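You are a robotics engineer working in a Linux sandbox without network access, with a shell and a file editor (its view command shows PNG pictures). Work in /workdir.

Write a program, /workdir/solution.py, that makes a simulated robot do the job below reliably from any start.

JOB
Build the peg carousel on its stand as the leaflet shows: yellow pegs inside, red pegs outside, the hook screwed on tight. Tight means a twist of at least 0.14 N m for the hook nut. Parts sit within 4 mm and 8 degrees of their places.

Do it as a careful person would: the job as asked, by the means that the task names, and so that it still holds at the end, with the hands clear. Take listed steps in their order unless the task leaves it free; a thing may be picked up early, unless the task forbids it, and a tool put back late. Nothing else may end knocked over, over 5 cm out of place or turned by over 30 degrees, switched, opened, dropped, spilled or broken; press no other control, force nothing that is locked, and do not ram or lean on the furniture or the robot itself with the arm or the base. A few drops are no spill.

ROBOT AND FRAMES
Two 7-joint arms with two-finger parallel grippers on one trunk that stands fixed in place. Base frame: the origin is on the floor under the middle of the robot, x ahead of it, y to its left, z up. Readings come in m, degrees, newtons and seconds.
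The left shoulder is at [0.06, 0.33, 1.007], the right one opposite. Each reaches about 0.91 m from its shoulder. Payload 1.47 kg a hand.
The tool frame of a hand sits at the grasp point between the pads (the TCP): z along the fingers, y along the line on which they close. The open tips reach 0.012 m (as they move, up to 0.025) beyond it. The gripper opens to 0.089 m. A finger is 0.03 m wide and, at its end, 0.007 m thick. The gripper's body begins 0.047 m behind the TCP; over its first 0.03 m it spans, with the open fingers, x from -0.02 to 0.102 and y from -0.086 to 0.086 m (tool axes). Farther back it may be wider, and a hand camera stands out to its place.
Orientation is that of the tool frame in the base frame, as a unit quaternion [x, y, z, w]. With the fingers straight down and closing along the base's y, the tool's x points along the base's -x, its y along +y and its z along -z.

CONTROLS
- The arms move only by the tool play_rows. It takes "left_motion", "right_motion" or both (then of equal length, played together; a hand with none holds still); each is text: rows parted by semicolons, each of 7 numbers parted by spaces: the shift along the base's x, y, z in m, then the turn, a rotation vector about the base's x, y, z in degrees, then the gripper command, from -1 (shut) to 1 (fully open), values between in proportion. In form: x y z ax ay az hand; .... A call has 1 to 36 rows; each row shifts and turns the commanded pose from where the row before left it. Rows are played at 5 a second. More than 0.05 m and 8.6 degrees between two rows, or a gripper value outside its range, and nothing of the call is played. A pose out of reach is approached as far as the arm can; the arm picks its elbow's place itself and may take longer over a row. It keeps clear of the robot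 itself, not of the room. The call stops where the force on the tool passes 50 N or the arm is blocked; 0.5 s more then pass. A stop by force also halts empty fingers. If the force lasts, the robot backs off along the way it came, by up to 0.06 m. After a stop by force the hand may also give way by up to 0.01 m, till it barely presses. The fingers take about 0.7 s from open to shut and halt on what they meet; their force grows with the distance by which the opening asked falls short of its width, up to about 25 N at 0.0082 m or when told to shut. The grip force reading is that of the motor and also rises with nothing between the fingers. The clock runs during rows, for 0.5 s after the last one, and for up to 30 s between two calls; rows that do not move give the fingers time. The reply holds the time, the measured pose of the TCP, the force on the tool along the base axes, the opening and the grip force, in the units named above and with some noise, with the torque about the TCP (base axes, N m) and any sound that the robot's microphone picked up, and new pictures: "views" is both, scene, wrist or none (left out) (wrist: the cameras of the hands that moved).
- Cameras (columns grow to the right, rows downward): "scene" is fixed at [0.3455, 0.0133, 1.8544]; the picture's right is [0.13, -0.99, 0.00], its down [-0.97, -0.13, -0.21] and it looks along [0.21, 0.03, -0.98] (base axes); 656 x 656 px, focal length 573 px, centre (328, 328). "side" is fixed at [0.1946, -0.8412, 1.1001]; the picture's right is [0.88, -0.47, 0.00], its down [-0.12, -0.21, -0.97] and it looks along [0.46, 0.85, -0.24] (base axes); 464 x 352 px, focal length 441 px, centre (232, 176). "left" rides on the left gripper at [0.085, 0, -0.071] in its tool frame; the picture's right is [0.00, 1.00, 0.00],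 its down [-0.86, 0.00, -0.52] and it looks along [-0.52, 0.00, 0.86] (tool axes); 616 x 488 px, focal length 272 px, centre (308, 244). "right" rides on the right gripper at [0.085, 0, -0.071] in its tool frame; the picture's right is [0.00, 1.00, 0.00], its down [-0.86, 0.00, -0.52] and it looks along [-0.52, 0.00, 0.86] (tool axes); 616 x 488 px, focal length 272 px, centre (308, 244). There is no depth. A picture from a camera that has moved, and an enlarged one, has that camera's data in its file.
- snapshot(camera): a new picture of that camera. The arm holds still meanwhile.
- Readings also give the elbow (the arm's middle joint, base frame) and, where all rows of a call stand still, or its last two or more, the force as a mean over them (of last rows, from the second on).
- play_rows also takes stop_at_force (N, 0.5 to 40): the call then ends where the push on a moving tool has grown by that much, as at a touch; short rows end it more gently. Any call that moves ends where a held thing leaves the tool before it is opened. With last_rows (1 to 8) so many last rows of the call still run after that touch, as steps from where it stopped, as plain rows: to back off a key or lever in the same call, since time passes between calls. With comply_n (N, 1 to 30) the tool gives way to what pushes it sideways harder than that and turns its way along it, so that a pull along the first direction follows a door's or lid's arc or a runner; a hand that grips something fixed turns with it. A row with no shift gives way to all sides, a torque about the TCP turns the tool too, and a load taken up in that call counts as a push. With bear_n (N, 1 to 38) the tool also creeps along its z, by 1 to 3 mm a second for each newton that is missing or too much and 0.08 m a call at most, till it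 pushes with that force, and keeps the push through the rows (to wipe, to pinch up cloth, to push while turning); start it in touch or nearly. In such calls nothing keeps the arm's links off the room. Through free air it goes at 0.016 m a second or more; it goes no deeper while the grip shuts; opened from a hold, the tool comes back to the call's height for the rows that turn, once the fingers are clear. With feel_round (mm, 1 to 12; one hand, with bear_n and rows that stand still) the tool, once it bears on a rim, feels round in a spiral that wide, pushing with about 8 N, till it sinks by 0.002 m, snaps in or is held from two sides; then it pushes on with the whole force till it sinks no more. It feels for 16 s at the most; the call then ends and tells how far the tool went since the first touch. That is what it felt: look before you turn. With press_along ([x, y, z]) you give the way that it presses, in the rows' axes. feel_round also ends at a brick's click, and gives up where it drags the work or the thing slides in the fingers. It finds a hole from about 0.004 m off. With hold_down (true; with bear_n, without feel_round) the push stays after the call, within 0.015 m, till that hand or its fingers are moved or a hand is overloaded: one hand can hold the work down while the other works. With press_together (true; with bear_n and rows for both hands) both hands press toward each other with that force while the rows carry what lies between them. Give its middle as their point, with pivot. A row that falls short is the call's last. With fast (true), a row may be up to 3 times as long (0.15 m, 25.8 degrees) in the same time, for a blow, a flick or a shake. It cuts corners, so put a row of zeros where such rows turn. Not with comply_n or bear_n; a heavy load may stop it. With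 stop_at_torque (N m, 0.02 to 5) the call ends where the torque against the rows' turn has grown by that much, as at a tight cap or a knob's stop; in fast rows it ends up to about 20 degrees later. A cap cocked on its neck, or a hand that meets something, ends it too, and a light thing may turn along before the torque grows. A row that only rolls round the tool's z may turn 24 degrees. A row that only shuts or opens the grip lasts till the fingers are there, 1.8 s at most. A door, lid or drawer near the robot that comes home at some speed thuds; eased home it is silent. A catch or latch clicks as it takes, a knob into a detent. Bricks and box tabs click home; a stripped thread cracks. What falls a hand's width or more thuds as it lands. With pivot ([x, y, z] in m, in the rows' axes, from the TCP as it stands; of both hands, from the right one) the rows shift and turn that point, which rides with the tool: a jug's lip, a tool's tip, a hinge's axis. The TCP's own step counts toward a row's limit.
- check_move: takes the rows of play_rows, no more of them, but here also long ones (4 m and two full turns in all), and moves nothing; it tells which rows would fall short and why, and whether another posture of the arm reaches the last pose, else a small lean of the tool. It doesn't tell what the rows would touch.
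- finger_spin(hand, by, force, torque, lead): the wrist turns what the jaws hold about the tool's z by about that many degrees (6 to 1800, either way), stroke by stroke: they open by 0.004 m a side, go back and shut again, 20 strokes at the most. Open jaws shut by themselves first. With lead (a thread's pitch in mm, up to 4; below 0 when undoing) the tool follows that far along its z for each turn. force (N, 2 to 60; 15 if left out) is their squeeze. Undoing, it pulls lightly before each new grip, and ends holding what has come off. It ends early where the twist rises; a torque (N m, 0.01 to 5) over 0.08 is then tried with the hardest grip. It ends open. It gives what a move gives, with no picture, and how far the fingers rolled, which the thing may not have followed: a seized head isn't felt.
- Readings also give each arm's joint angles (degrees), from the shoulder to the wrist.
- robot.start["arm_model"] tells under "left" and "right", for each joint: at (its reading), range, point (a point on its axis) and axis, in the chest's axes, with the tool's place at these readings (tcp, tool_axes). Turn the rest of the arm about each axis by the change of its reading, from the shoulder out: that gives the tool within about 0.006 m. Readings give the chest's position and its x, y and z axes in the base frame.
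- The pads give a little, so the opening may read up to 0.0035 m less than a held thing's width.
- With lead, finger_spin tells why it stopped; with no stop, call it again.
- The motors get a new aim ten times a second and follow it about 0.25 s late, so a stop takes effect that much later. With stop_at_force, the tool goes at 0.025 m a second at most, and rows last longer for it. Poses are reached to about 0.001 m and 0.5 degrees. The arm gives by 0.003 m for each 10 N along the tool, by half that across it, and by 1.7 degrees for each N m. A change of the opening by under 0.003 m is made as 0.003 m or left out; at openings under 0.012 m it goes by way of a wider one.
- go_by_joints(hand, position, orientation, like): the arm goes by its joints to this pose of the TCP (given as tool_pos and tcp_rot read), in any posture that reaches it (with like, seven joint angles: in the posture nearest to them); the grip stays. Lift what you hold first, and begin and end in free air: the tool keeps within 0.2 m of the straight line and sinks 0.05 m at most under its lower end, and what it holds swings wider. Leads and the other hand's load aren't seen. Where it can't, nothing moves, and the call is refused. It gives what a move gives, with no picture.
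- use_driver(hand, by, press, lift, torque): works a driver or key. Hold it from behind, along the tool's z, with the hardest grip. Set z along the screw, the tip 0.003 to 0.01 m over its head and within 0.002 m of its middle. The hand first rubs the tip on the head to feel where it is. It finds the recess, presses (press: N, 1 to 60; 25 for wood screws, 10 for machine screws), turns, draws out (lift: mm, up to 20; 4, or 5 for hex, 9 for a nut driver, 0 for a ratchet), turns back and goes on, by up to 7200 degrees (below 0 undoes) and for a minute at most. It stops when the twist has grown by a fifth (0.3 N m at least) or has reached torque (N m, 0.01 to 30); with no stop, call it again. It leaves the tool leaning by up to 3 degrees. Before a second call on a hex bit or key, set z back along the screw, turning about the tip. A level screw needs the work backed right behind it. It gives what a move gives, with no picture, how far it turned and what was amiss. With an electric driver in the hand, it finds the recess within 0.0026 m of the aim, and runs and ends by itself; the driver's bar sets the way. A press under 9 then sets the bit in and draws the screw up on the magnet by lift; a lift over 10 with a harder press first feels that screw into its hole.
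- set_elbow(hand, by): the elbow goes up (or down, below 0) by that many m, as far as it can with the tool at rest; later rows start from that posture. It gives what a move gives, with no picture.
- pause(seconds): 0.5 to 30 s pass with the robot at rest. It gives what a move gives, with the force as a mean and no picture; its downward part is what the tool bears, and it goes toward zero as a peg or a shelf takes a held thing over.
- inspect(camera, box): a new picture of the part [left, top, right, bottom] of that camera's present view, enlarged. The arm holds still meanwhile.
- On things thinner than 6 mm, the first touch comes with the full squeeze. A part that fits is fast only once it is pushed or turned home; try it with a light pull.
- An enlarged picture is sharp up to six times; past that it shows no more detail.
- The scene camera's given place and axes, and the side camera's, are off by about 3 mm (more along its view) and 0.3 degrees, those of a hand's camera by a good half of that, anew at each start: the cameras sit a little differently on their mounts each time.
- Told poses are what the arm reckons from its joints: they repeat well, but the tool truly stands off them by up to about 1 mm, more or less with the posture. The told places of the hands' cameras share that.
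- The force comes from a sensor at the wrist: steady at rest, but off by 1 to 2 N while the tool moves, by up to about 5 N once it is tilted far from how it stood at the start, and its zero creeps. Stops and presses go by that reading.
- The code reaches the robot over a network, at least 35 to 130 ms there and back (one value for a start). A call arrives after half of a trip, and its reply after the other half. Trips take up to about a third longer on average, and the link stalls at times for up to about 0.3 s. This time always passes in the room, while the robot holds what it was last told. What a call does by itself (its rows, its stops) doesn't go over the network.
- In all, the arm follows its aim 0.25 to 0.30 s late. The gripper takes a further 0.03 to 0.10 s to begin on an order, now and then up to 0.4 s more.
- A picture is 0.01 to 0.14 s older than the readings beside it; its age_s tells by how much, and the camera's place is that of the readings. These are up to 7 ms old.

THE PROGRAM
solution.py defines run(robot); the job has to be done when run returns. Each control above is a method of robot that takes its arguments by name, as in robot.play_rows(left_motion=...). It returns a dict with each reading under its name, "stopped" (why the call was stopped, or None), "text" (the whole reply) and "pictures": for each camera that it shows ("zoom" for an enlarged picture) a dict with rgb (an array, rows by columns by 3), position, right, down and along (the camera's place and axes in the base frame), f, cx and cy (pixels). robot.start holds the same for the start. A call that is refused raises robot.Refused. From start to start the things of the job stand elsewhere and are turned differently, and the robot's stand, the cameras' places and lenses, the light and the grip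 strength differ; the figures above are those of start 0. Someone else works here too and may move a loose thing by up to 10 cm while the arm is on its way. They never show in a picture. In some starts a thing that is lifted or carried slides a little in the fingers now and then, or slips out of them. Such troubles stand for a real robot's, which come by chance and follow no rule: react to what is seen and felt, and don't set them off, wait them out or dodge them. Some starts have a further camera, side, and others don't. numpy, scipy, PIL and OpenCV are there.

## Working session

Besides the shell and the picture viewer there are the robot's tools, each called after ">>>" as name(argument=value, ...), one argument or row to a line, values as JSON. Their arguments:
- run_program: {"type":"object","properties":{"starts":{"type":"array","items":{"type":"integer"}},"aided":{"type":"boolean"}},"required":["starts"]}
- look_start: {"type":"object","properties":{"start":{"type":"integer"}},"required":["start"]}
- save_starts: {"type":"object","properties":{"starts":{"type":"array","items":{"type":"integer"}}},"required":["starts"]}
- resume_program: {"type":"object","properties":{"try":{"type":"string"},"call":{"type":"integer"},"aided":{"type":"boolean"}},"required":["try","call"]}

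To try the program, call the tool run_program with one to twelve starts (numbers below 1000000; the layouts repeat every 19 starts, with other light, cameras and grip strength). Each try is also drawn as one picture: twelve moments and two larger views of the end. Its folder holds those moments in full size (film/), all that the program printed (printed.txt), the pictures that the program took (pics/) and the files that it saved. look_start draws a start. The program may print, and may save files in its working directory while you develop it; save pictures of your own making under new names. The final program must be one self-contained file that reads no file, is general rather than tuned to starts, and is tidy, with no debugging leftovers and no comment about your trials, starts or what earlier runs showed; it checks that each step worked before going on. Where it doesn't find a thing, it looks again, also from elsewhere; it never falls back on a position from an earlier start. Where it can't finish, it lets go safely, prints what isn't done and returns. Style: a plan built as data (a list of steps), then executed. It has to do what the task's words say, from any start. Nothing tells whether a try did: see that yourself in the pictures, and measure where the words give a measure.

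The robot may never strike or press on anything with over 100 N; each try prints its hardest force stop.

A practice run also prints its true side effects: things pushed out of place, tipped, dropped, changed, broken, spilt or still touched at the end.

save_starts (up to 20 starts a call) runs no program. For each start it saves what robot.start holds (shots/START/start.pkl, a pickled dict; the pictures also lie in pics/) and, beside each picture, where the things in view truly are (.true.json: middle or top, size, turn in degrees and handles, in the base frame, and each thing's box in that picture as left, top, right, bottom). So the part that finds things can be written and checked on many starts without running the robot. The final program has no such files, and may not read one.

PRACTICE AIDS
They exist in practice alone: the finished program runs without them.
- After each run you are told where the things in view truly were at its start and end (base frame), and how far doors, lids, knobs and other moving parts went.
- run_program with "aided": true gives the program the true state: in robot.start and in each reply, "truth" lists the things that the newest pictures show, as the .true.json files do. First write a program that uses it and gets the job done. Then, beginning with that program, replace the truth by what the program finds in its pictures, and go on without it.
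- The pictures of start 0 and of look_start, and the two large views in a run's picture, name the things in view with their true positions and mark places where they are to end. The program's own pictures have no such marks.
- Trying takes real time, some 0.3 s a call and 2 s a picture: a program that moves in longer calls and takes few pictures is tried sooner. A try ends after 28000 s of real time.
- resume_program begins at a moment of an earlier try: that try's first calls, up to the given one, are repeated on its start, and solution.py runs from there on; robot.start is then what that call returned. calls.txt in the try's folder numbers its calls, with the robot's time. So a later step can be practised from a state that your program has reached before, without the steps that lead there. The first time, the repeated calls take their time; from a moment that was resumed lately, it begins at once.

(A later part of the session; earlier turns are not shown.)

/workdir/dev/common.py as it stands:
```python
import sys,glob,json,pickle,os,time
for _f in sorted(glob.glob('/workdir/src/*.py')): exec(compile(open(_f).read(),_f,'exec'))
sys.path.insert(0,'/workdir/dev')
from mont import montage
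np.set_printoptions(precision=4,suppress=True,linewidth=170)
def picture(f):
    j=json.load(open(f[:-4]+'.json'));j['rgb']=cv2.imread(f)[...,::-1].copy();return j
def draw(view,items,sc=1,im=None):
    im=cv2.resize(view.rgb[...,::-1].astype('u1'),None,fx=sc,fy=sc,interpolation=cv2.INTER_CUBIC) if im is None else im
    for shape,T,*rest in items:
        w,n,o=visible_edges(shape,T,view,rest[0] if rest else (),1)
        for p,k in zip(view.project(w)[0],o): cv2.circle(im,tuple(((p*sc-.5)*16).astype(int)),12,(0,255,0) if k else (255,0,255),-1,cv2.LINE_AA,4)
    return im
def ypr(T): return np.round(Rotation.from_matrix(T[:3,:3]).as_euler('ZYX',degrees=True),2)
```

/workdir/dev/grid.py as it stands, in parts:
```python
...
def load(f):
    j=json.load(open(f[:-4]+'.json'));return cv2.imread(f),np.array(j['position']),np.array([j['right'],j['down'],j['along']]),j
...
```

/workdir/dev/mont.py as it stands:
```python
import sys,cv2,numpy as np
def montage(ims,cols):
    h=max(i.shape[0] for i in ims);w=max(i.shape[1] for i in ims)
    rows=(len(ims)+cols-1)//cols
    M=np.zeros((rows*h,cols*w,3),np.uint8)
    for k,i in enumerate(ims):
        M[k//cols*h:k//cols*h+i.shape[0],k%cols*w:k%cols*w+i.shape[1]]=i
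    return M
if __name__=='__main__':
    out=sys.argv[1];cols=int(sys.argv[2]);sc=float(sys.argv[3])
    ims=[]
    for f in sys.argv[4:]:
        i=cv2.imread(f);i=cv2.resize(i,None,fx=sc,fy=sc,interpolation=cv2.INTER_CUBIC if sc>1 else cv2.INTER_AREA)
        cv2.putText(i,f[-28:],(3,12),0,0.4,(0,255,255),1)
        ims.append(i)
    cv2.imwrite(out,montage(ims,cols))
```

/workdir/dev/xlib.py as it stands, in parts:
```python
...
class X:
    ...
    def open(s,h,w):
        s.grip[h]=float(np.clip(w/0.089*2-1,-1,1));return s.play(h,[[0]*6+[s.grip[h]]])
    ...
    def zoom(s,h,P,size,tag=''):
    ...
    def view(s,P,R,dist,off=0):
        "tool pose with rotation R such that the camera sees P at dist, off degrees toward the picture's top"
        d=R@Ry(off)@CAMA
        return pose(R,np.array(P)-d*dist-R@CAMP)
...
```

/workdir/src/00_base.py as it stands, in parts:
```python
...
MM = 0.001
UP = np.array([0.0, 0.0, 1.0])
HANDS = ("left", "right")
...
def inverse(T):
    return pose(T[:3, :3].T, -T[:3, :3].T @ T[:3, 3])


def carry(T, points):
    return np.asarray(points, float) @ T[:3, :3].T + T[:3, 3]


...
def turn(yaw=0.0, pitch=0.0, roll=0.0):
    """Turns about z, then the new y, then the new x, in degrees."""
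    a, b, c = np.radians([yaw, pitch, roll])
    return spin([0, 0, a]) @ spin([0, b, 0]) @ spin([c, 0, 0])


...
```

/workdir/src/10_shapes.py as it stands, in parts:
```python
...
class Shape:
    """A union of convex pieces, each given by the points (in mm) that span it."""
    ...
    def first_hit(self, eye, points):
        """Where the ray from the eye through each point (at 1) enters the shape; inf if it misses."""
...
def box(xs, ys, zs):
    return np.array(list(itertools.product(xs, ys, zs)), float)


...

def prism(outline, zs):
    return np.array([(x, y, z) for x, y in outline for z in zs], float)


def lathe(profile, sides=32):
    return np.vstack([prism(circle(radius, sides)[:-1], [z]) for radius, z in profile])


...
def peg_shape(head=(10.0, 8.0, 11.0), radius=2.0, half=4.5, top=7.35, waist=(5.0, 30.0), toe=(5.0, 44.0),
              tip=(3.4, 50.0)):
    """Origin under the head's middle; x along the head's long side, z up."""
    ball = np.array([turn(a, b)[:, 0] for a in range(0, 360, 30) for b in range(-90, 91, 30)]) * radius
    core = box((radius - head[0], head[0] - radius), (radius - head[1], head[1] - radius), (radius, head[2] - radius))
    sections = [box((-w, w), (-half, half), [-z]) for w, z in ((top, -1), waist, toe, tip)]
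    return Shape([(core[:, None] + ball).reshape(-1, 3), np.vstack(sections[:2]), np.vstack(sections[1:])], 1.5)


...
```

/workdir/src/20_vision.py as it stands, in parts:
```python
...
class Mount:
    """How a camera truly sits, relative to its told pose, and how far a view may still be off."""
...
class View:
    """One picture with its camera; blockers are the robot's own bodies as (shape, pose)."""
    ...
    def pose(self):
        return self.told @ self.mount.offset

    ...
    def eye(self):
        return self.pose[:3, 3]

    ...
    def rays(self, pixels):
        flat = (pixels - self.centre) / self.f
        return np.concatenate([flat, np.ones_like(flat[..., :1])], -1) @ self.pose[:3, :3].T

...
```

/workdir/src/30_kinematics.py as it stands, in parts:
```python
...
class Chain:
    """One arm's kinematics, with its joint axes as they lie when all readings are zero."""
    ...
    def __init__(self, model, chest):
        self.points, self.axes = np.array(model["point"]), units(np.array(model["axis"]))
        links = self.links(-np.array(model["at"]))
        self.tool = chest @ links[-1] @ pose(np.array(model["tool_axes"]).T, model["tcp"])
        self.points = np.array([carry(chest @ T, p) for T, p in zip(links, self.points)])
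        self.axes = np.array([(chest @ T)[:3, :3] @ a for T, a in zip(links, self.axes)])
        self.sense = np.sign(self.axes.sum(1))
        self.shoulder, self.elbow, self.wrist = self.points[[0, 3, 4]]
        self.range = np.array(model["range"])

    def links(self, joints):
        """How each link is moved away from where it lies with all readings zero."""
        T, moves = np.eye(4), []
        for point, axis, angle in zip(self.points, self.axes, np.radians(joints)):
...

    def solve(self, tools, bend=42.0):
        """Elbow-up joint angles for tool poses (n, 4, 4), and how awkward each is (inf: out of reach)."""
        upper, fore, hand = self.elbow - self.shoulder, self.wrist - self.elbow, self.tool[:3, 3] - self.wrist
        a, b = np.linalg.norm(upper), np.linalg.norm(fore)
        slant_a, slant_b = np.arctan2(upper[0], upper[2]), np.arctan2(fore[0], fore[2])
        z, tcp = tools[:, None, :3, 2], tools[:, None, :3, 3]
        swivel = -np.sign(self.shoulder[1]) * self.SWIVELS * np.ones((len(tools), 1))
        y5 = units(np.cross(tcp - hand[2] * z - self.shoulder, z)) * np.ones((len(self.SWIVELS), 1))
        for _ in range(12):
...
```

View /workdir/start0/pics/000_scene.png

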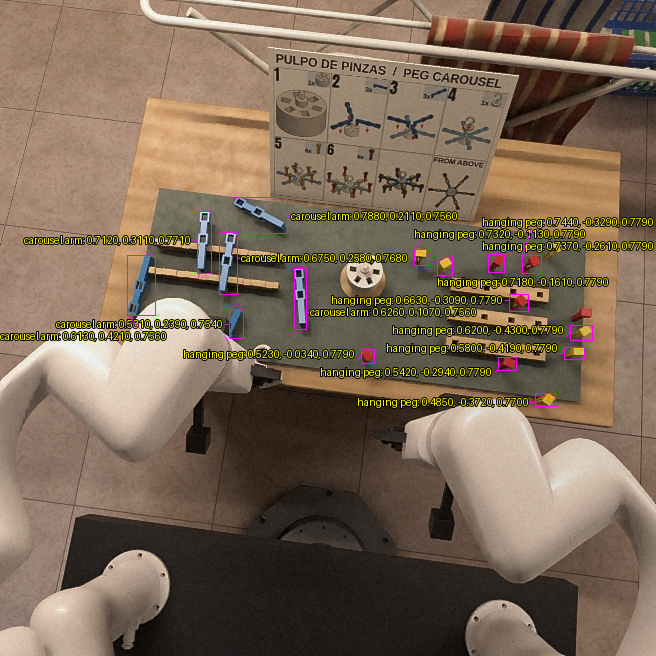

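```bash
cd /workdir && python dev/ortho_all.py && cat dev/x2.py dev/x3.py dev/dimfit.py && cat shots/0/pics/000_scene.true.json | head -c 1800; ls runs/004_start0/pics | head -80
```

```text
0 0.86 30 0.690 -0.013
1 0.88 30 0.686 0.048
2 0.88 30 0.686 -0.103
3 0.87 30 0.580 0.038
4 0.87 30 0.687 0.037
5 0.87 30 0.695 0.046
6 0.86 30 0.635 -0.054
7 0.86 30 0.626 0.087
8 0.86 30 0.643 -0.003
9 0.87 30 0.636 -0.005
10 0.88 30 0.628 -0.008
11 0.87 30 0.582 0.047
12 0.85 30 0.580 0.033
13 0.73 30 0.681 -0.046
14 0.88 30 0.681 0.040
15 0.86 30 0.578 -0.060
16 0.87 30 0.580 -0.007
17 0.86 30 0.634 0.043
18 0.86 30 0.574 -0.010
def run(robot):
    x=X(robot)
    try: go(x)
    finally: x.save()
def go(x):
    P=np.array([0.43,-0.33,0.89])
    c=x.r.start['pictures']['side']['position'];az=np.degrees(np.arctan2(P[1]-c[1],P[0]-c[0]))
    x.go('right',pose(toolR(120),[0.42,-0.3,1.0]),pose(toolR(az),P))
    x.call('pause',seconds=0.5)
    x.zoom('side',P+[0,0,0.13],0.36,'all')
    for w in (0.089,0.06,0.04,0.025,0.012,0):
        x.open('right',w);r=x.call('pause',seconds=0.5);print(w,r['right_opening'],r['right_grasp_force'],r['t'])
        x.zoom('side',P+[0,0,0.04],0.15,'front')
        x.call('snapshot',camera='right')
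    x.go('right',pose(toolR(az-90),P),opening=0.03)
    x.zoom('side',P+[0,0,0.13],0.36,'all')
    x.zoom('side',P+[0,0,0.04],0.15,'side')
    r=x.call('go_by_joints',hand='left',position=[0.5,0.2,1.0],orientation=list(Rot.from_matrix(toolR(0)).as_quat()),like=[20,20,0,90,0,80,0]);print(r['text'])
    r=x.call('go_by_joints',hand='left',position=[0.55,0.1,1.0],orientation=list(Rot.from_matrix(toolR(-100,20)).as_quat()),like=[40,20,-20,90,0,80,-80]);print(r['text'])
def run(robot):
    x=X(robot)
    try: go(x)
    finally: x.save()
def go(x):
    d=x.r.start
    C={h:Chain(d['arm_model'][h],pose(np.array(d['chest axes']).T,d['chest position'])) for h in HANDS}
    def gj(h,T):
        q,a=C[h].solve(T[None]);t=x.st['t']
        try: r=x.call('go_by_joints',hand=h,position=list(T[:3,3]),orientation=list(Rot.from_matrix(T[:3,:3]).as_quat()),like=list(q[0]))
        except x.r.Refused as e: print('refused',e);return
        print(h,'dt %.1f'%(r['t']-t),'like',q[0].round(1),a,'got',r[h+'_joint angles'],(x.T(h)[:3,3]-T[:3,3]).round(4),'fk',(C[h].forward(r[h+'_joint angles'])[:3,3]-x.T(h)[:3,3]).round(4),r['stopped'],[k for k in r if k.split('_')[0] not in('left','right','t','chest position','chest axes','pictures','text','stopped')])
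    gj('right',pose(toolR(0),[.3,-.52,1.05]))
    gj('left',pose(toolR(0),[.6,.45,.95]))
    gj('left',pose(toolR(-130,10),[.62,-.1,.95]))
    gj('left',pose(toolR(-130,10),[.62,-.1,.97]))
    gj('left',pose(toolR(-130,10),[.55,.05,.97]))
    x.open('left',.012);x.open('right',.025)
    P=np.array([.5,0,.97])
    A=pose(toolR(-90,45),P);B=pose(toolR(90,45),P)
    gj('left',A@pose(np.eye(3),[0,0,-.025]))
    gj('right',B@pose(np.eye(3),[0,0,-.13]))
    for back in (.09,.07,.06,.05,.045,.04,.035,.03):
        dd=(B@pose(np.eye(3),[0,0,-back]))[:3,3]-x.T('right')[:3,3]
        r=x.call('check_move',right_motion='%f %f %f 0 0 0 %f'%(*dd,x.grip['right']));print(back,r['text'])
    for back in (.09,.07,.06,.05,.045):
        r=x.go('right',B@pose(np.eye(3),[0,0,-back]));print(r['text'].split('\n')[0],r['right_contact_force'],[k for k in r if k.split('_')[0] not in('left','right','t','chest position','chest axes','pictures','text','stopped')])
    x.call('snapshot',camera='right');x.zoom('side',P,.3)
import inspect as _i
def flat(b):
    d={k:v.default for k,v in _i.signature(b).parameters.items()};return {k:np.atleast_1d(np.array(v,float)) for k,v in d.items()}
def build(b,d): return b(**{k:(tuple(v) if len(v)>1 else float(v[0])) for k,v in d.items()})
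def dimfit(objs,mounts,reaches,nuis=(0.4e-3,0.05),fixm=False):
    "objs: dict name -> dict(b,d,free,col,T,views)"
    for reach in reaches:
        idx={};n=0;pri=[]
        def alloc(k,sig,val):
            nonlocal n
            idx[k]=slice(n,n+len(sig));n+=len(sig);pri.extend(zip(sig,val))
        for i,m in enumerate(mounts): alloc(('m',id(m)),[1e-6 if fixm else .002]*3+[1e-6 if fixm else .004]*3,twist_between(np.eye(4),m.offset)*(not fixm))
        for k,o in objs.items():
            alloc(('T',k),[.02]*3+[.3]*3,[0]*6)
            o['pl']=[(a,j) for a in o['free'] for j in range(len(o['d'][a])) if (a,j) not in o.get('hold',())]
            alloc(('d',k),[10. if a=='span' else 1. for a,j in o['pl']],[0]*len(o['pl']))
            for v in o['views']:
                if not hasattr(v,'nu'): v.nu=np.zeros(6);v.told0=v.told.copy()
                if ('v',id(v)) not in idx: alloc(('v',id(v)),[nuis[0]]*3+[np.radians(nuis[1])]*3,v.nu)
        sig,val=np.array(pri).T;H=np.diag(sig**-2.);g=-val/sig**2;rms={}
        for k,o in objs.items():
            sh=o['sh']=build(o['b'],o['d']);P,A,N1,N2=sh.edges;dP=[]
            key=lambda s:np.c_[s.edges[0],(s.edges[2]+s.edges[3])*1e-3]
            for a,j in o['pl']:
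                d2={x:y.copy() for x,y in o['d'].items()};d2[a][j]+=.02;s2=build(o['b'],d2)
                dist,nn=cKDTree(key(s2)).query(key(sh));D=(s2.edges[0][nn]-P)/.02;D[dist>1e-4]=0;dP.append(D)
            tree=cKDTree(P);T=o['T'];res=[]
            for v in o['views']:
                w,nrm,out=visible_edges(sh,T,v,o.get('others',()),1);pix,dep=v.project(w);sc=v.f/np.median(dep)
                span=max(3,(reach or .6)*MM*sc);off=edge_offsets(v,o['col'] if reach else None,pix,nrm,span)
                if reach and o['col']!='light': off[~out]=np.nan
                f=np.isfinite(off);w,nrm,pix,dep,off=w[f],nrm[f],pix[f],dep[f],off[f]
                pull=np.c_[nrm*v.f,-((pix-v.centre)*nrm).sum(1)]/dep[:,None]@v.pose[:3,:3].T
                J=np.zeros((len(w),n));S=np.c_[pull,np.cross(w-T[:3,3],pull)];J[:,idx['T',k]]=S
                J[:,idx['m',id(v.mount)]]=J[:,idx['v',id(v)]]=-S@twist_map(v.pose,T[:3,3])
                nn=tree.query(carry(inverse(T),w))[1]
                for c,D in enumerate(dP): J[:,idx['d',k].start+c]=((D[nn]@T[:3,:3].T)*pull).sum(1)
                W=1/1.**2/(1+(off/(.3*span))**2)**2;H+=J.T@(J*W[:,None]);g+=J.T@(W*off);res+=list(off/sc*1000)
            rms[k]=round(float(np.median(np.abs(res))),3)
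        x=np.linalg.solve(H,g);sd=np.sqrt(np.diag(np.linalg.inv(H)))
        for m in mounts: m.offset=nudged(m.offset,x[idx['m',id(m)]])
        done=set()
        for k,o in objs.items():
            o['T']=nudged(o['T'],x[idx['T',k]]);o['sd']={}
            for c,(a,j) in enumerate(o['pl']): o['d'][a][j]+=x[idx['d',k]][c];o['sd'][a,j]=sd[idx['d',k]][c]
            for v in o['views']:
                if id(v) not in done: done.add(id(v));v.nu+=x[idx['v',id(v)]];v.told=v.told0@nudged(np.eye(4),v.nu)
    print('median residual mm',rms)
    for m in mounts: t=twist_between(np.eye(4),m.offset);print('mount',t[:3]*1000,np.degrees(t[3:]))
    for k,o in objs.items():
        o['sh']=build(o['b'],o['d'])
        print(k,o['T'][:3,3],ypr(o['T']),'; '.join('%s%d %.2f~%.2f'%(a,j,o['d'][a][j],o['sd'][a,j]) for a,j in o['pl']))
        print('   nuis',' '.join(str(np.round(v.nu[:3]*1000,1)) for v in o['views']))
{"time_s": 0.0, "things": [{"name": "carousel arm", "centre": [0.788, 0.211, 0.756], "size": [0.119, 0.019, 0.032], "yaw": 65.0, "tilt": 11, "foot_top_z": [0.729, 0.783], "box": [233, 197, 287, 233]}, {"name": "hanging peg", "centre": [0.485, -0.372, 0.77], "size": [0.02, 0.016, 0.061], "yaw": -31.0, "tilt": 0, "foot_top_z": [0.74, 0.801], "box": [535, 393, 555, 406]}, {"name": "hanging peg", "centre": [0.663, -0.309, 0.779], "size": [0.02, 0.016, 0.061], "yaw": 42.0, "tilt": 0, "foot_top_z": [0.749, 0.81], "box": [509, 294, 528, 311]}, {"name": "carousel arm", "centre": [0.531, 0.239, 0.754], "size": [0.119, 0.019, 0.032], "yaw": 161.0, "tilt": 14, "foot_top_z": [0.724, 0.784], "box": [229, 309, 243, 338]}, {"name": "hanging peg", "centre": [0.718, -0.161, 0.779], "size": [0.02, 0.016, 0.061], "yaw": -52.0, "tilt": 0, "foot_top_z": [0.749, 0.81], "box": [437, 257, 452, 275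]}, {"name": "hanging peg", "centre": [0.737, -0.261, 0.779], "size": [0.02, 0.016, 0.061], "yaw": 159.0, "tilt": 0, "foot_top_z": [0.749, 0.81], "box": [488, 254, 504, 272]}, {"name": "carousel arm", "centre": [0.712, 0.311, 0.771], "size": [0.119, 0.019, 0.032], "yaw": 6.0, "tilt": 0, "foot_top_z": [0.755, 0.787], "box": [197, 211, 211, 273]}, {"name": "hanging peg", "centre": [0.62, -0.43, 0.779], "size": [0.02, 0.016, 0.061], "yaw": -54.0, "tilt": 0, "foot_top_z": [0.749, 0.81], "box": [570, 325, 592, 340]}, {"name": "hanging peg", "centre": [0.523, -0.034, 0.779], "size": [0.02, 0.016, 0.061], "yaw": 48.0, "tilt": 0, "foot_top_z": [0.749, 0.81], "box": [361, 349, 374, 363]}, {"name": "carousel arm", "centre": [0.675, 0.258, 0.768], "size": [0.119, 0.019, 0.032], "yaw": 0.0, "tilt": 0, "foot_top_z": [0.752, 0.784], "box": [219, 232, 237, 294]}, {"name": "hanging peg", "centre": [0.58, -0.419, 0.77000_left.json
000_left.png
000_right.json
000_right.png
000_scene.json
000_scene.png
000_side.json
000_side.png
005_zoom.json
005_zoom.png
007_zoom.json
007_zoom.png
009_zoom.json
009_zoom.png
012_zoom.json
012_zoom.png
014_zoom.json
014_zoom.png
017_zoom.json
017_zoom.png
019_zoom.json
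019_zoom.png
023_zoom.json
023_zoom.png
026_zoom.json
026_zoom.png
028_zoom.json
028_zoom.png
031_zoom.json
031_zoom.png
033_zoom.json
033_zoom.png
036_zoom.json
036_zoom.png
040_zoom.json
040_zoom.png
042_zoom.json
042_zoom.png
044_zoom.json
044_zoom.png
047_zoom.json
047_zoom.png
049_zoom.json
049_zoom.png
052_zoom.json
052_zoom.png
057_zoom.json
057_zoom.png
059_zoom.json
059_zoom.png
062_zoom.json
062_zoom.png
064_zoom.json
064_zoom.png
```

View /workdir/dev/m0.png

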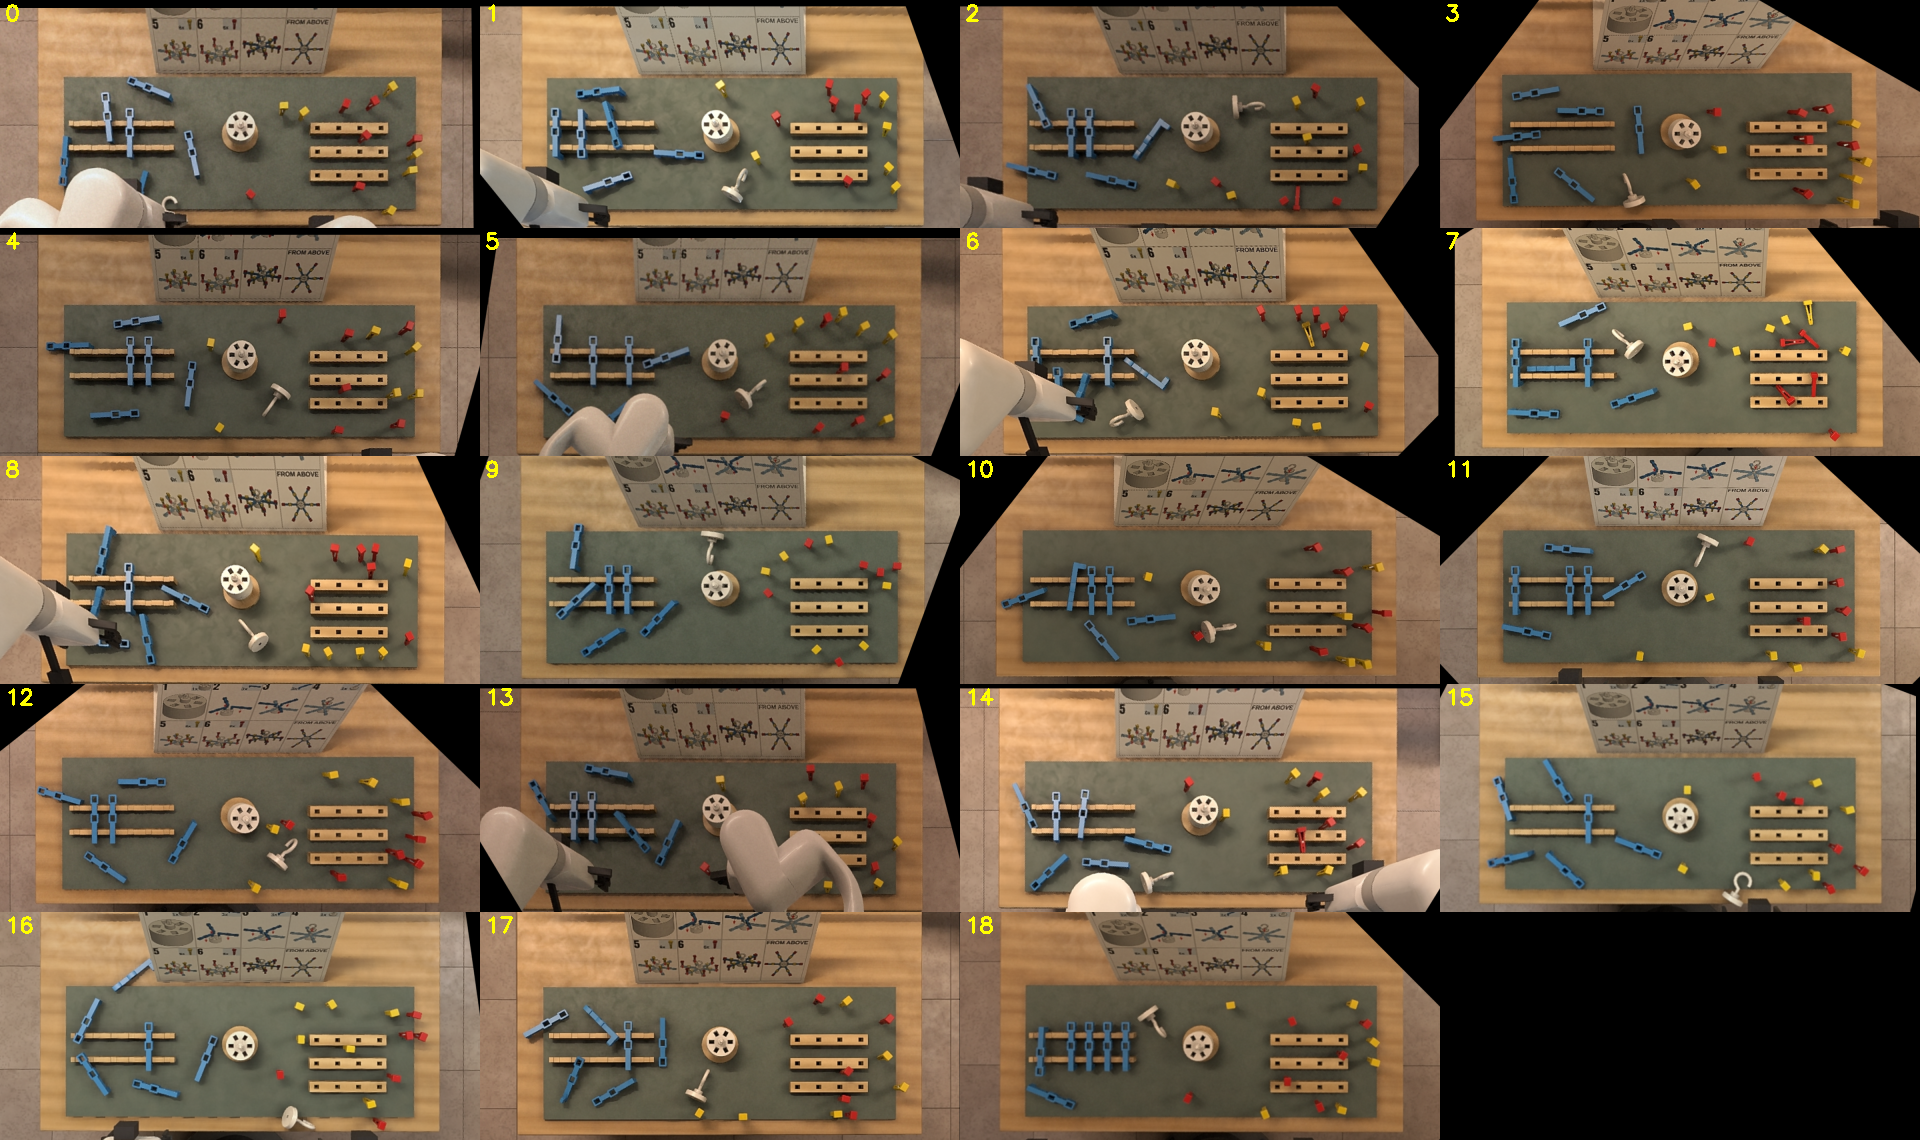

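```bash
cd /workdir && python dev/mont.py dev/m1.png 6 0.5 runs/004_start0/pics/0*_zoom.png && cat dev/x1.py && cat runs/004_start0/printed.txt | grep pic
```

```text
def run(robot):
    x=X(robot)
    print(os.getcwd(),os.cpu_count(),os.path.exists('/workdir/dev/xlib.py'))
    try: go(x)
    finally: x.save()
def go(x):
    hub=np.array([0.675,0.0,0.81])
    x.go('right',pose(toolR(180),[0.35,-0.45,1.08]))
    x.go('left',pose(toolR(90),[0.45,0.25,1.05]),pose(toolR(0),[0.5,0.2,1.03]))
    for yaw,pitch,dist in((-30,31,0.2),(-30,10,0.2),(30,10,0.2),(-100,0,0.2),(-30,10,0.2),(60,0,0.2),(130,-10,0.2)):
        x.go('left',x.view(hub,toolR(yaw,pitch),dist,5))
        x.zoom('left',hub,0.1,'hub')
    x.go('left',pose(toolR(60),[0.55,0.2,1.0]))
    arm=np.array([0.675,0.258,0.768])
    for yaw,pitch,dist in((0,31,0.2),(90,0,0.2),(90,-20,0.2),(0,-10,0.2),(-90,0,0.2),(-90,-20,0.2)):
        x.go('left',x.view(arm,toolR(yaw,pitch),dist,5))
        x.zoom('left',arm,0.13,'arm')
    arm=np.array([0.626,0.107,0.756])
    x.go('left',pose(toolR(0),[0.6,0.2,0.95]))
    for yaw,pitch,dist in((100,-25,0.2),):
        x.go('left',x.view(arm,toolR(yaw,pitch),dist,5))
        x.zoom('left',arm,0.11,'arm2')
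    hook=np.array([0.485,0.16,0.765])
    for yaw,pitch,dist in((90,-15,0.2),(10,0,0.2),(0,31,0.2),(-80,-10,0.2),(-160,-10,0.2)):
        x.go('left',x.view(hook,toolR(yaw,pitch),dist,5))
        x.zoom('left',hook,0.11,'hook')
    x.go('left',pose(toolR(-90),[0.5,0.16,1.0]))
    peg=np.array([0.523,-0.034,0.779])
    x.go('right',pose(toolR(90),[0.45,-0.2,1.0]))
    for yaw,pitch,dist in((48,31,0.2),(48,-10,0.2),(-42,-15,0.2),(-132,-25,0.2)):
        x.go('right',x.view(peg,toolR(yaw,pitch),dist,5))
        x.zoom('right',peg,0.075,'peg')
pic 1 hub left [367, 307, 441, 366]
pic 2 hub left [367, 307, 441, 366]
pic 3 hub left [368, 306, 443, 365]
pic 4 hub left [183, 132, 350, 264]
pic 5 hub left [223, 152, 396, 289]
pic 6 hub left [226, 155, 398, 290]
pic 7 hub left [222, 151, 395, 287]
pic 8 arm left [194, 132, 417, 309]
pic 9 arm left [196, 133, 419, 310]
pic 10 arm left [195, 129, 419, 306]
pic 11 arm left [197, 131, 421, 309]
pic 12 arm left [196, 131, 419, 308]
pic 13 arm left [196, 128, 421, 307]
pic 14 arm2 left [212, 142, 403, 293]
pic 15 hook left [212, 145, 401, 295]
pic 16 hook left [212, 145, 401, 295]
pic 17 hook left [213, 145, 402, 295]
pic 18 hook left [212, 146, 401, 296]
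pic 19 hook left [215, 143, 404, 293]
pic 20 peg right [242, 168, 372, 271]
pic 21 peg right [243, 168, 372, 270]
pic 22 peg right [242, 169, 371, 271]
pic 23 peg right [241, 168, 371, 271]
```

View /workdir/dev/m1.png

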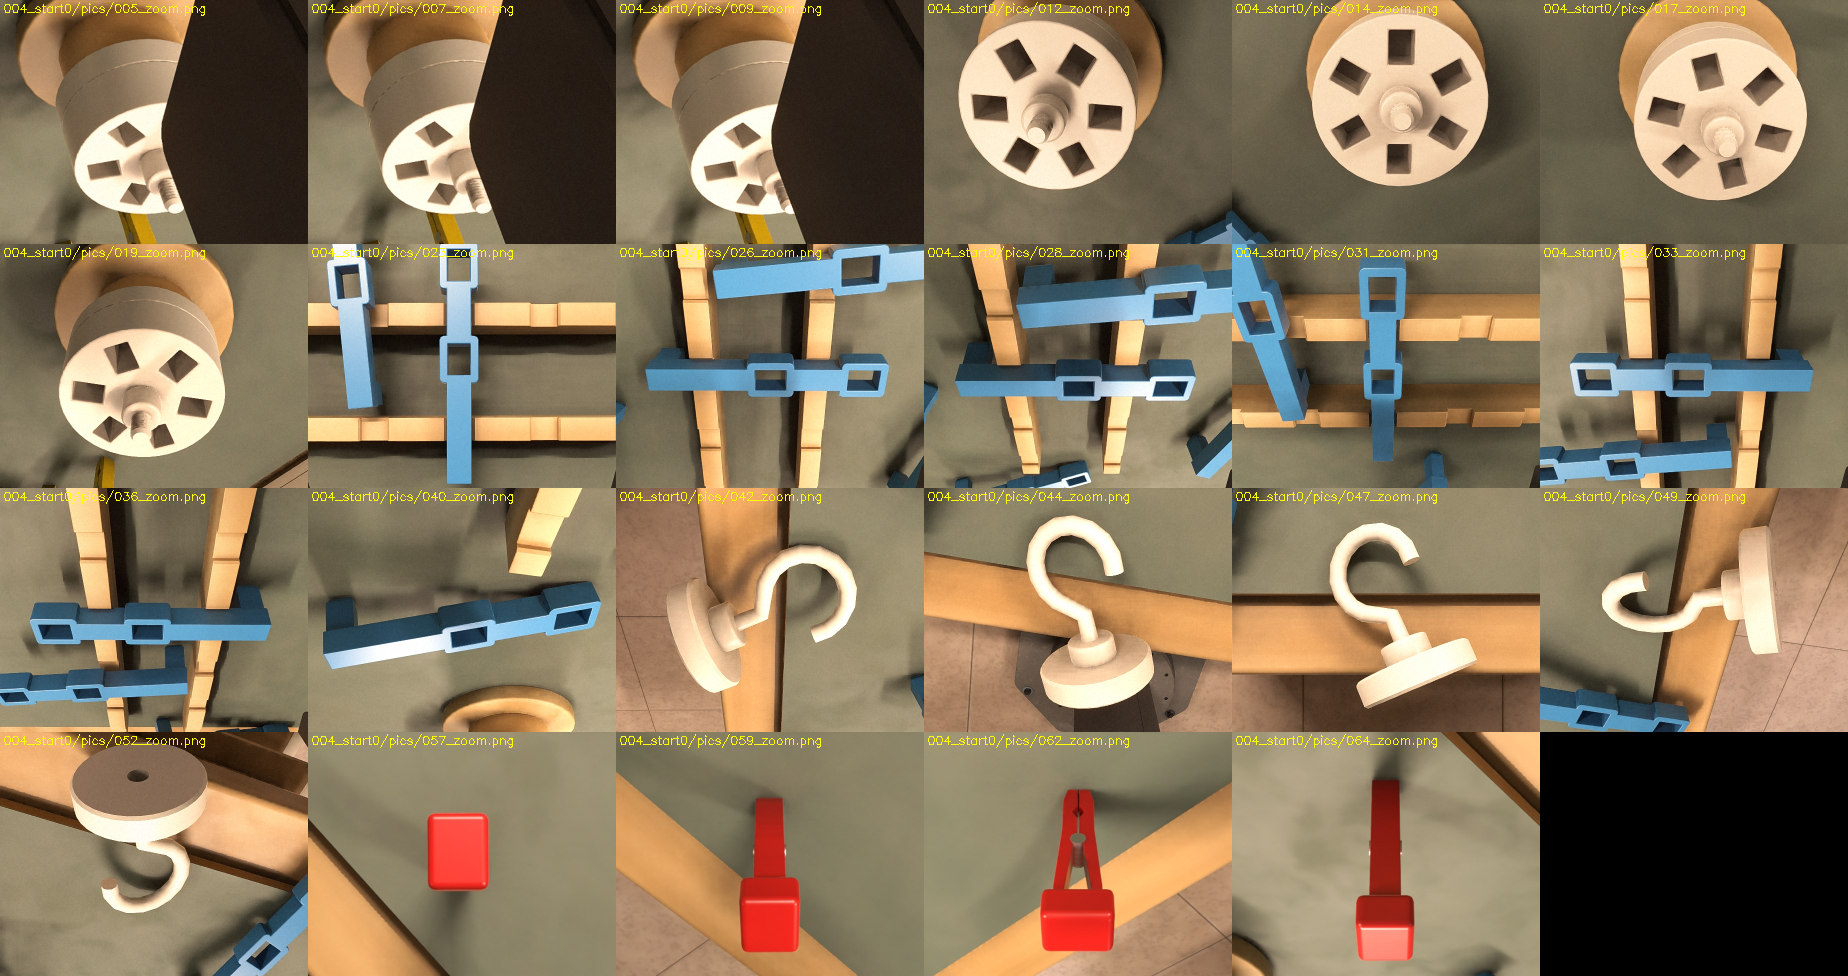

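```bash
cd /workdir && cat > /tmp/a.py <<'E'
exec(open('/workdir/dev/common.py').read())
d=pickle.load(open('shots/0/start.pkl','rb'))
c=Chain(d['arm_model']['left'],pose(np.array(d['chest axes']).T,d['chest position']))
print(c.points,c.axes,c.range,c.tool,sep='\n')
print({k:(v if k!='rgb' else v.shape) for k,v in d['pictures']['left'].items()})
print(d.keys())
E
python /tmp/a.py; ls runs/005_start0/pics | grep png | tr '\n' ' '; cat runs/005_start0/printed.txt | head -40; cat runs/006_start0/printed.txt | cut -c1-260
```

```text
[[ 0.0601  0.33    1.0069]
 [ 0.0601  0.33    1.0069]
 [ 0.0602  0.33    1.2999]
 [ 0.1126  0.33    1.2999]
 [ 0.0351  0.3301  1.6424]
 [ 0.0351  0.3301  1.6424]
 [-0.0409  0.3301  1.7394]]
[[ 0.      0.     -1.    ]
 [-0.0001  1.     -0.    ]
 [-0.0001 -0.     -1.    ]
 [-0.0001  1.      0.    ]
 [-0.0001 -0.0001 -1.    ]
 [-0.      1.      0.    ]
 [-0.0001  0.     -1.    ]]
[[-175.  175.]
 [-116.  118.]
 [-175.  175.]
 [  -3.  181.]
 [-175.  175.]
 [ -95.  178.]
 [-175.  175.]]
[[-1.     -0.0001  0.0001 -0.0409]
 [ 0.0001 -1.     -0.      0.3301]
 [ 0.0001 -0.      1.      1.8892]
 [ 0.      0.      0.      1.    ]]
{'position': array([0.3438, 0.1743, 1.1312]), 'right': array([0.    , 1.    , 0.0014]), 'down': array([ 0.8562, -0.0008,  0.5167]), 'along': array([ 0.5167,  0.0012, -0.8562]), 'f': 271.6, 'cx': 308.0, 'cy': 244.0, 'age_s': 0.078, 'rgb': (488, 616, 3)}
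dict_keys(['stopped', 'text', 't', 'left_tool_pos', 'left_tcp_rot', 'left_contact_force', 'left_torque', 'left_opening', 'left_grasp_force', 'left_joint angles', 'left_elbow', 'right_tool_pos', 'right_tcp_rot', 'right_contact_force', 'right_torque', 'right_opening', 'right_grasp_force', 'right_joint angles', 'right_elbow', 'chest position', 'chest axes', 'pictures', 'arm_model'])
000_left.png 000_right.png 000_scene.png 000_side.png 003_zoom.png 007_zoom.png 008_right.png 011_zoom.png 012_right.png 016_zoom.png 017_right.png 020_zoom.png 021_right.png 024_zoom.png 025_right.png 029_zoom.png 030_right.png 032_zoom.png 033_zoom.png right at [ 0.4299 -0.3299  0.8903] err mm [-0.1  0.1  0.3] deg 0.41 [24.6, -14.5, -24.3, 144.3, -7.7, 49.0, -58.9] t 3.6 real 3
pic 1 all side [19, 0, 390, 270]
0.089 0.0889 0.1 6.7
pic 2 front side [131, 141, 280, 253]
0.06 0.06 0.1 9.2
pic 3 front side [131, 141, 280, 253]
0.04 0.0399 0.2 11.4
pic 4 front side [131, 141, 280, 253]
0.025 0.0247 0.1 13.7
pic 5 front side [131, 141, 280, 253]
0.012 0.0122 0.1 15.9
pic 6 front side [131, 141, 280, 253]
0 0.0 20.1 18.2
pic 7 front side [131, 141, 280, 253]
right at [ 0.4302 -0.3298  0.8905] err mm [0.2 0.2 0.5] deg 0.33 [12.8, -13.4, -12.7, 144.2, -3.6, 48.9, 27.3] t 21.4 real 23
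pic 8 all side [19, 0, 390, 270]
pic 9 side side [131, 141, 280, 253]
t: 25.5
left_tool_pos: [0.5004, 0.2, 0.9998]
left_tcp_rot: [1.0, -0.001, 0.0, -0.001]
left_contact_force: [-0.2, 0.1, -0.1]
left_torque: [-0.02, -0.04, 0.0]
left_opening: 0.0889
left_grasp_force: 0.1
left_joint angles: [27.6, -3.1, -10.9, 114.9, -0.8, 68.2, 17.0]
left_elbow: [0.0959, 0.322, 1.3018]
right_tool_pos: [0.4303, -0.3299, 0.8905]
right_tcp_rot: [0.978, -0.21, 0.0, -0.002]
right_contact_force: [0.0, 0.0, 0.1]
right_torque: [-0.01, 0.0, 0.0]
right_opening: 0.03
right_grasp_force: 0.0
right_joint angles: [12.9, -13.4, -12.8, 144.2, -3.6, 48.9, 27.2]
right_elbow: [0.0451, -0.3449, 1.3038]
chest position: [0.0002, 0.0, 1.0069]
chest axes: [[1.0, 0.0, -0.0001], [0.0, 1.0, 0.0], [0.0001, 0.0, 1.0]]
t: 28.5
left_tool_pos: [0.5499, 0.1001, 0.9998]
left_tcp_rot: [-0.633, 0.754, -0.112, -0.134]
left_contact_force: [-0.2, 0.4, 0.0]
right dt 3.0 like [-16.7 -35.8 -16.  133.7  -9.4  81.1 -28.4] [0.] got [-16.5, -36.1, -16.4, 133.9, -9.5, 80.9, -28.1] [-0.0008 -0.0004 -0.0004] fk [ 0.0004 -0.0002  0.0004] None []
left dt 3.6 like [-48.1  21.2  41.6  98.2 -15.2  66.4  -2.3] [0.] got [-45.9, 20.5, 38.9, 98.4, -14.0, 65.9, -3.3] [-0.0002  0.0001 -0.0003] fk [ 0.0004 -0.0004  0.0001] None []
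refused it found no way there; nothing moved
refused it found no way there; nothing moved
left dt 3.0 like [ -3.6  23.7  36.4  90.6  -4.2  71.7 -98. ] [0.] got [-3.3, 23.8, 36.2, 90.4, -4.3, 71.7, -98.0] [ 0.0006 -0.0003 -0.0003] fk [-0.0001 -0.0002  0.0001] None []
left dt 1.9 like [-55.9  14.   83.  122.4  40.8  42.7 -93.1] [0.] got [-56.1, 14.0, 83.3, 122.5, 40.4, 42.4, -92.7] [-0.0002 -0.0001  0.    ] fk [ 0.0005  0.0003 -0.0001] None []
right dt 2.6 like [ 81.4 -14.1 -64.1 119.1  36.1  58.2 -90.5] [0.] got [79.0, -13.0, -62.1, 118.9, 37.1, 58.8, -91.0] [ 0.0001  0.0002 -0.    ] fk [ 0.0001 -0.0002  0.0001] None []
0.09 every row is in reach
0.07 every row is in reach
0.06 every row is in reach
0.05 every row is in reach
0.045 every row is in reach
0.04 every row is in reach
0.035 every row is in reach
0.03 every row is in reach
right at [ 0.4998 -0.064   1.0335] err mm [-0.2 -0.4 -0.1] deg 0.24 [82.9, -7.3, -64.6, 120.4, 44.8, 56.2, -96.3] t 18.4 real 16
t: 18.4 [0.2, -0.7, 0.4] ["right joints allow a turn about the tool's z of"]
right at [ 0.4998 -0.0498  1.0194] err mm [-0.2 -0.3 -0.1] deg 0.24 [84.2, -3.5, -65.3, 120.6, 49.6, 55.7, -99.0] t 19.3 real 16
t: 19.3 [0.3, -0.2, 0.2] ["right joints allow a turn about the tool's z of"]
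right at [ 0.5007 -0.0421  1.013 ] err mm [0.7 0.3 0.6] deg 0.37 [84.4, -0.5, -65.7, 120.0, 52.7, 56.8, -100.3] t 20.3 real 17
t: 20.3 [0.3, 0.0, 0.1] ["right joints allow a turn about the tool's z of"]
right at [ 0.4998 -0.0352  1.0051] err mm [-0.2  0.2 -0.3] deg 0.46 [84.7, 0.7, -65.1, 120.5, 54.2, 55.6, -101.4] t 21.1 real 18
t: 21.1 [0.2, -0.6, 0.0] ["right joints allow a turn about the tool's z of"]
right at [ 0.4997 -0.0318  1.0023] err mm [-0.3  0.   0.5] deg 0.34 [84.3, 2.2, -65.0, 120.2, 56.2, 56.7, -102.2] t 21.9 real 19
t: 21.9 [0.3, -0.1, 0.3] ["right joints allow a turn about the tool's z of"]
pic 1  side [69, 57, 265, 206]
```

```bash
cd /workdir && cat > src/12_bodies.py <<'E'


def ball(radius, at=(0, 0, 0)):
    return np.array([turn(a, b)[:, 0] for a in range(0, 360, 45) for b in range(-90, 91, 45)]) * radius + at


def finger_tip(opening):
    """How far the fingertips reach beyond the TCP at this opening, both in mm."""
    return np.sqrt(57.7 ** 2 - (opening / 2 - 8) ** 2) - 32.7


@lru_cache(None)
def gripper_shape(opening, whole=True):
    """The gripper in its tool frame at an opening in whole mm; if not whole, only what its camera sees."""
    out = min(50, 86 - opening / 2)
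    linkage = [(x, y, z) for x in (-8, 8) for y, z in ((4, -45), (17, -45), (30, -60), (out, -72), (out, -105), (4, -105))]
    finger = [box((-15, 15), (0, 7), (-38, 0)), box((-8, 8), (1, 13), (-45, -12)), box((-14, 14), (0, 17), (-51, -37)),
              np.array(linkage, float)]
    pieces = [(piece + (0, opening / 2, finger_tip(opening))) * (1, side, 1) for piece in finger for side in (1, -1)]
    pieces.append(np.vstack([box((-20, 29), (-50, 50), [-45]), box((-37, 37), (-50, 50), [-150])]))
    if whole:
        pieces += [box((-57, -30), (-18, 18), (-124, -79)), box((72, 112), (-22, 22), (-104, -60)),
                   np.vstack([box((75, 95), (-12, 12), [-85]), box([30], (-12, 12), (-135, -105))]),
                   lathe([(42, -150), (42, -290)], 8), lathe([(135, -195), (135, -305)], 8)]
    return Shape(pieces, 4.0)
E
python - <<'E'
import re
s=open('/workdir/src/10_shapes.py').read()
s=s.replace('''    ball = np.array([turn(a, b)[:, 0] for a in range(0, 360, 30) for b in range(-90, 91, 30)]) * radius
''','')
s=s.replace("(core[:, None] + ball)","(core[:, None] + ball(radius, 30))")
s=s.replace('''def prism(''','''def ball(radius, step):
    return radius * np.array([turn(a, b)[:, 0] for a in range(0, 360, step) for b in range(-90, 91, step)])


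def prism(''')
open('/workdir/src/10_shapes.py','w').write(s)
s=open('/workdir/src/12_bodies.py').read()
s=s.replace('''def ball(radius, at=(0, 0, 0)):
    return np.array([turn(a, b)[:, 0] for a in range(0, 360, 45) for b in range(-90, 91, 45)]) * radius + at


''','')
open('/workdir/src/12_bodies.py','w').write(s)
s=open('/workdir/src/30_kinematics.py').read()
s=s.replace('''        self.range = np.array(model["range"])
''','''        self.range = np.array(model["range"])
        at = self.points / MM
        limbs = ((1, at[0], at[2], 85), (2, at[2], at[3], 80), (3, at[3], at[4], 80), (5, at[4], at[6] - 97 * UP, 80))
        self.limbs = [(link, Shape([np.vstack([a + ball(radius, 45), b + ball(radius, 45)])])) for link, a, b, radius in limbs]
''')
s=s.replace('''    def solve(''','''    def bodies(self, joints):
        links = self.links(joints)
        return [(shape, links[link]) for link, shape in self.limbs]

    def solve(''')
open('/workdir/src/30_kinematics.py','w').write(s)
E
cat > /tmp/a.py <<'E'
exec(open('/workdir/dev/common.py').read())
def mask(view,bodies):
    h,w=view.rgb.shape[:2]
    pix=np.dstack(np.meshgrid(np.arange(w)+.5,np.arange(h)+.5)).reshape(-1,2)
    P=view.eye+view.rays(pix)*2
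    m=np.zeros(len(P),bool)
    for s,T in bodies:
        b=inverse(T);m|=np.isfinite(s.first_hit(carry(b,view.eye),carry(b,P)))
    im=view.rgb[...,::-1].astype('u1').copy()
    c,_=cv2.findContours(m.reshape(h,w).astype('u1'),cv2.RETR_LIST,cv2.CHAIN_APPROX_NONE);cv2.drawContours(im,c,-1,(0,255,0),1)
    return im
M=Mount(np.eye(4),1e-3);out=[]
for s,cam in((0,'scene'),(5,'scene'),(6,'scene'),(13,'scene'),(14,'scene'),(0,'side')):
    d=pickle.load(open(f'shots/{s}/start.pkl','rb'));B=[]
    for h in HANDS:
        c=Chain(d['arm_model'][h],pose(np.array(d['chest axes']).T,d['chest position']))
        T=pose(Rotation.from_quat(d[h+'_tcp_rot']).as_matrix(),d[h+'_tool_pos'])
        B+=c.bodies(d[h+'_joint angles'])+[(gripper_shape(89),T)]
    im=mask(View(d['pictures'][cam],M),B);out.append(cv2.resize(im,None,fx=480/im.shape[1],fy=480/im.shape[1]))
L=pickle.load(open('runs/005_start0/log.pkl','rb'))
pics=[l for l in L if l[0]=='pic']
fs=sorted(glob.glob('runs/005_start0/pics/*zoom.png'))
for k in (0,1,5,7,8):
    st=pics[k][2];T=pose(Rotation.from_quat(st['right_tcp_rot']).as_matrix(),st['right_tool_pos'])
    out.append(mask(View(picture(fs[k]),M),[(gripper_shape(round(st['right_opening']*1000)),T)]))
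for k,f in((1,'008'),(3,'017'),(4,'021'),(5,'025'),(6,'030')):
    st=pics[k][2];T=pose(Rotation.from_quat(st['right_tcp_rot']).as_matrix(),st['right_tool_pos'])
    p=picture(f'runs/005_start0/pics/{f}_right.png');p['rgb']=(255*(p['rgb']/255)**.5).astype('u1')
    im=mask(View(p,Mount(pose(None,(.0004,-.0008,.0001)),0)),[(gripper_shape(round(st['right_opening']*1000),False),T)]);out.append(cv2.resize(im,None,fx=480/616,fy=480/616))
cv2.imwrite('dev/m0.png',montage(out,4))
E
python /tmp/a.py
```

```text
(no output)
```

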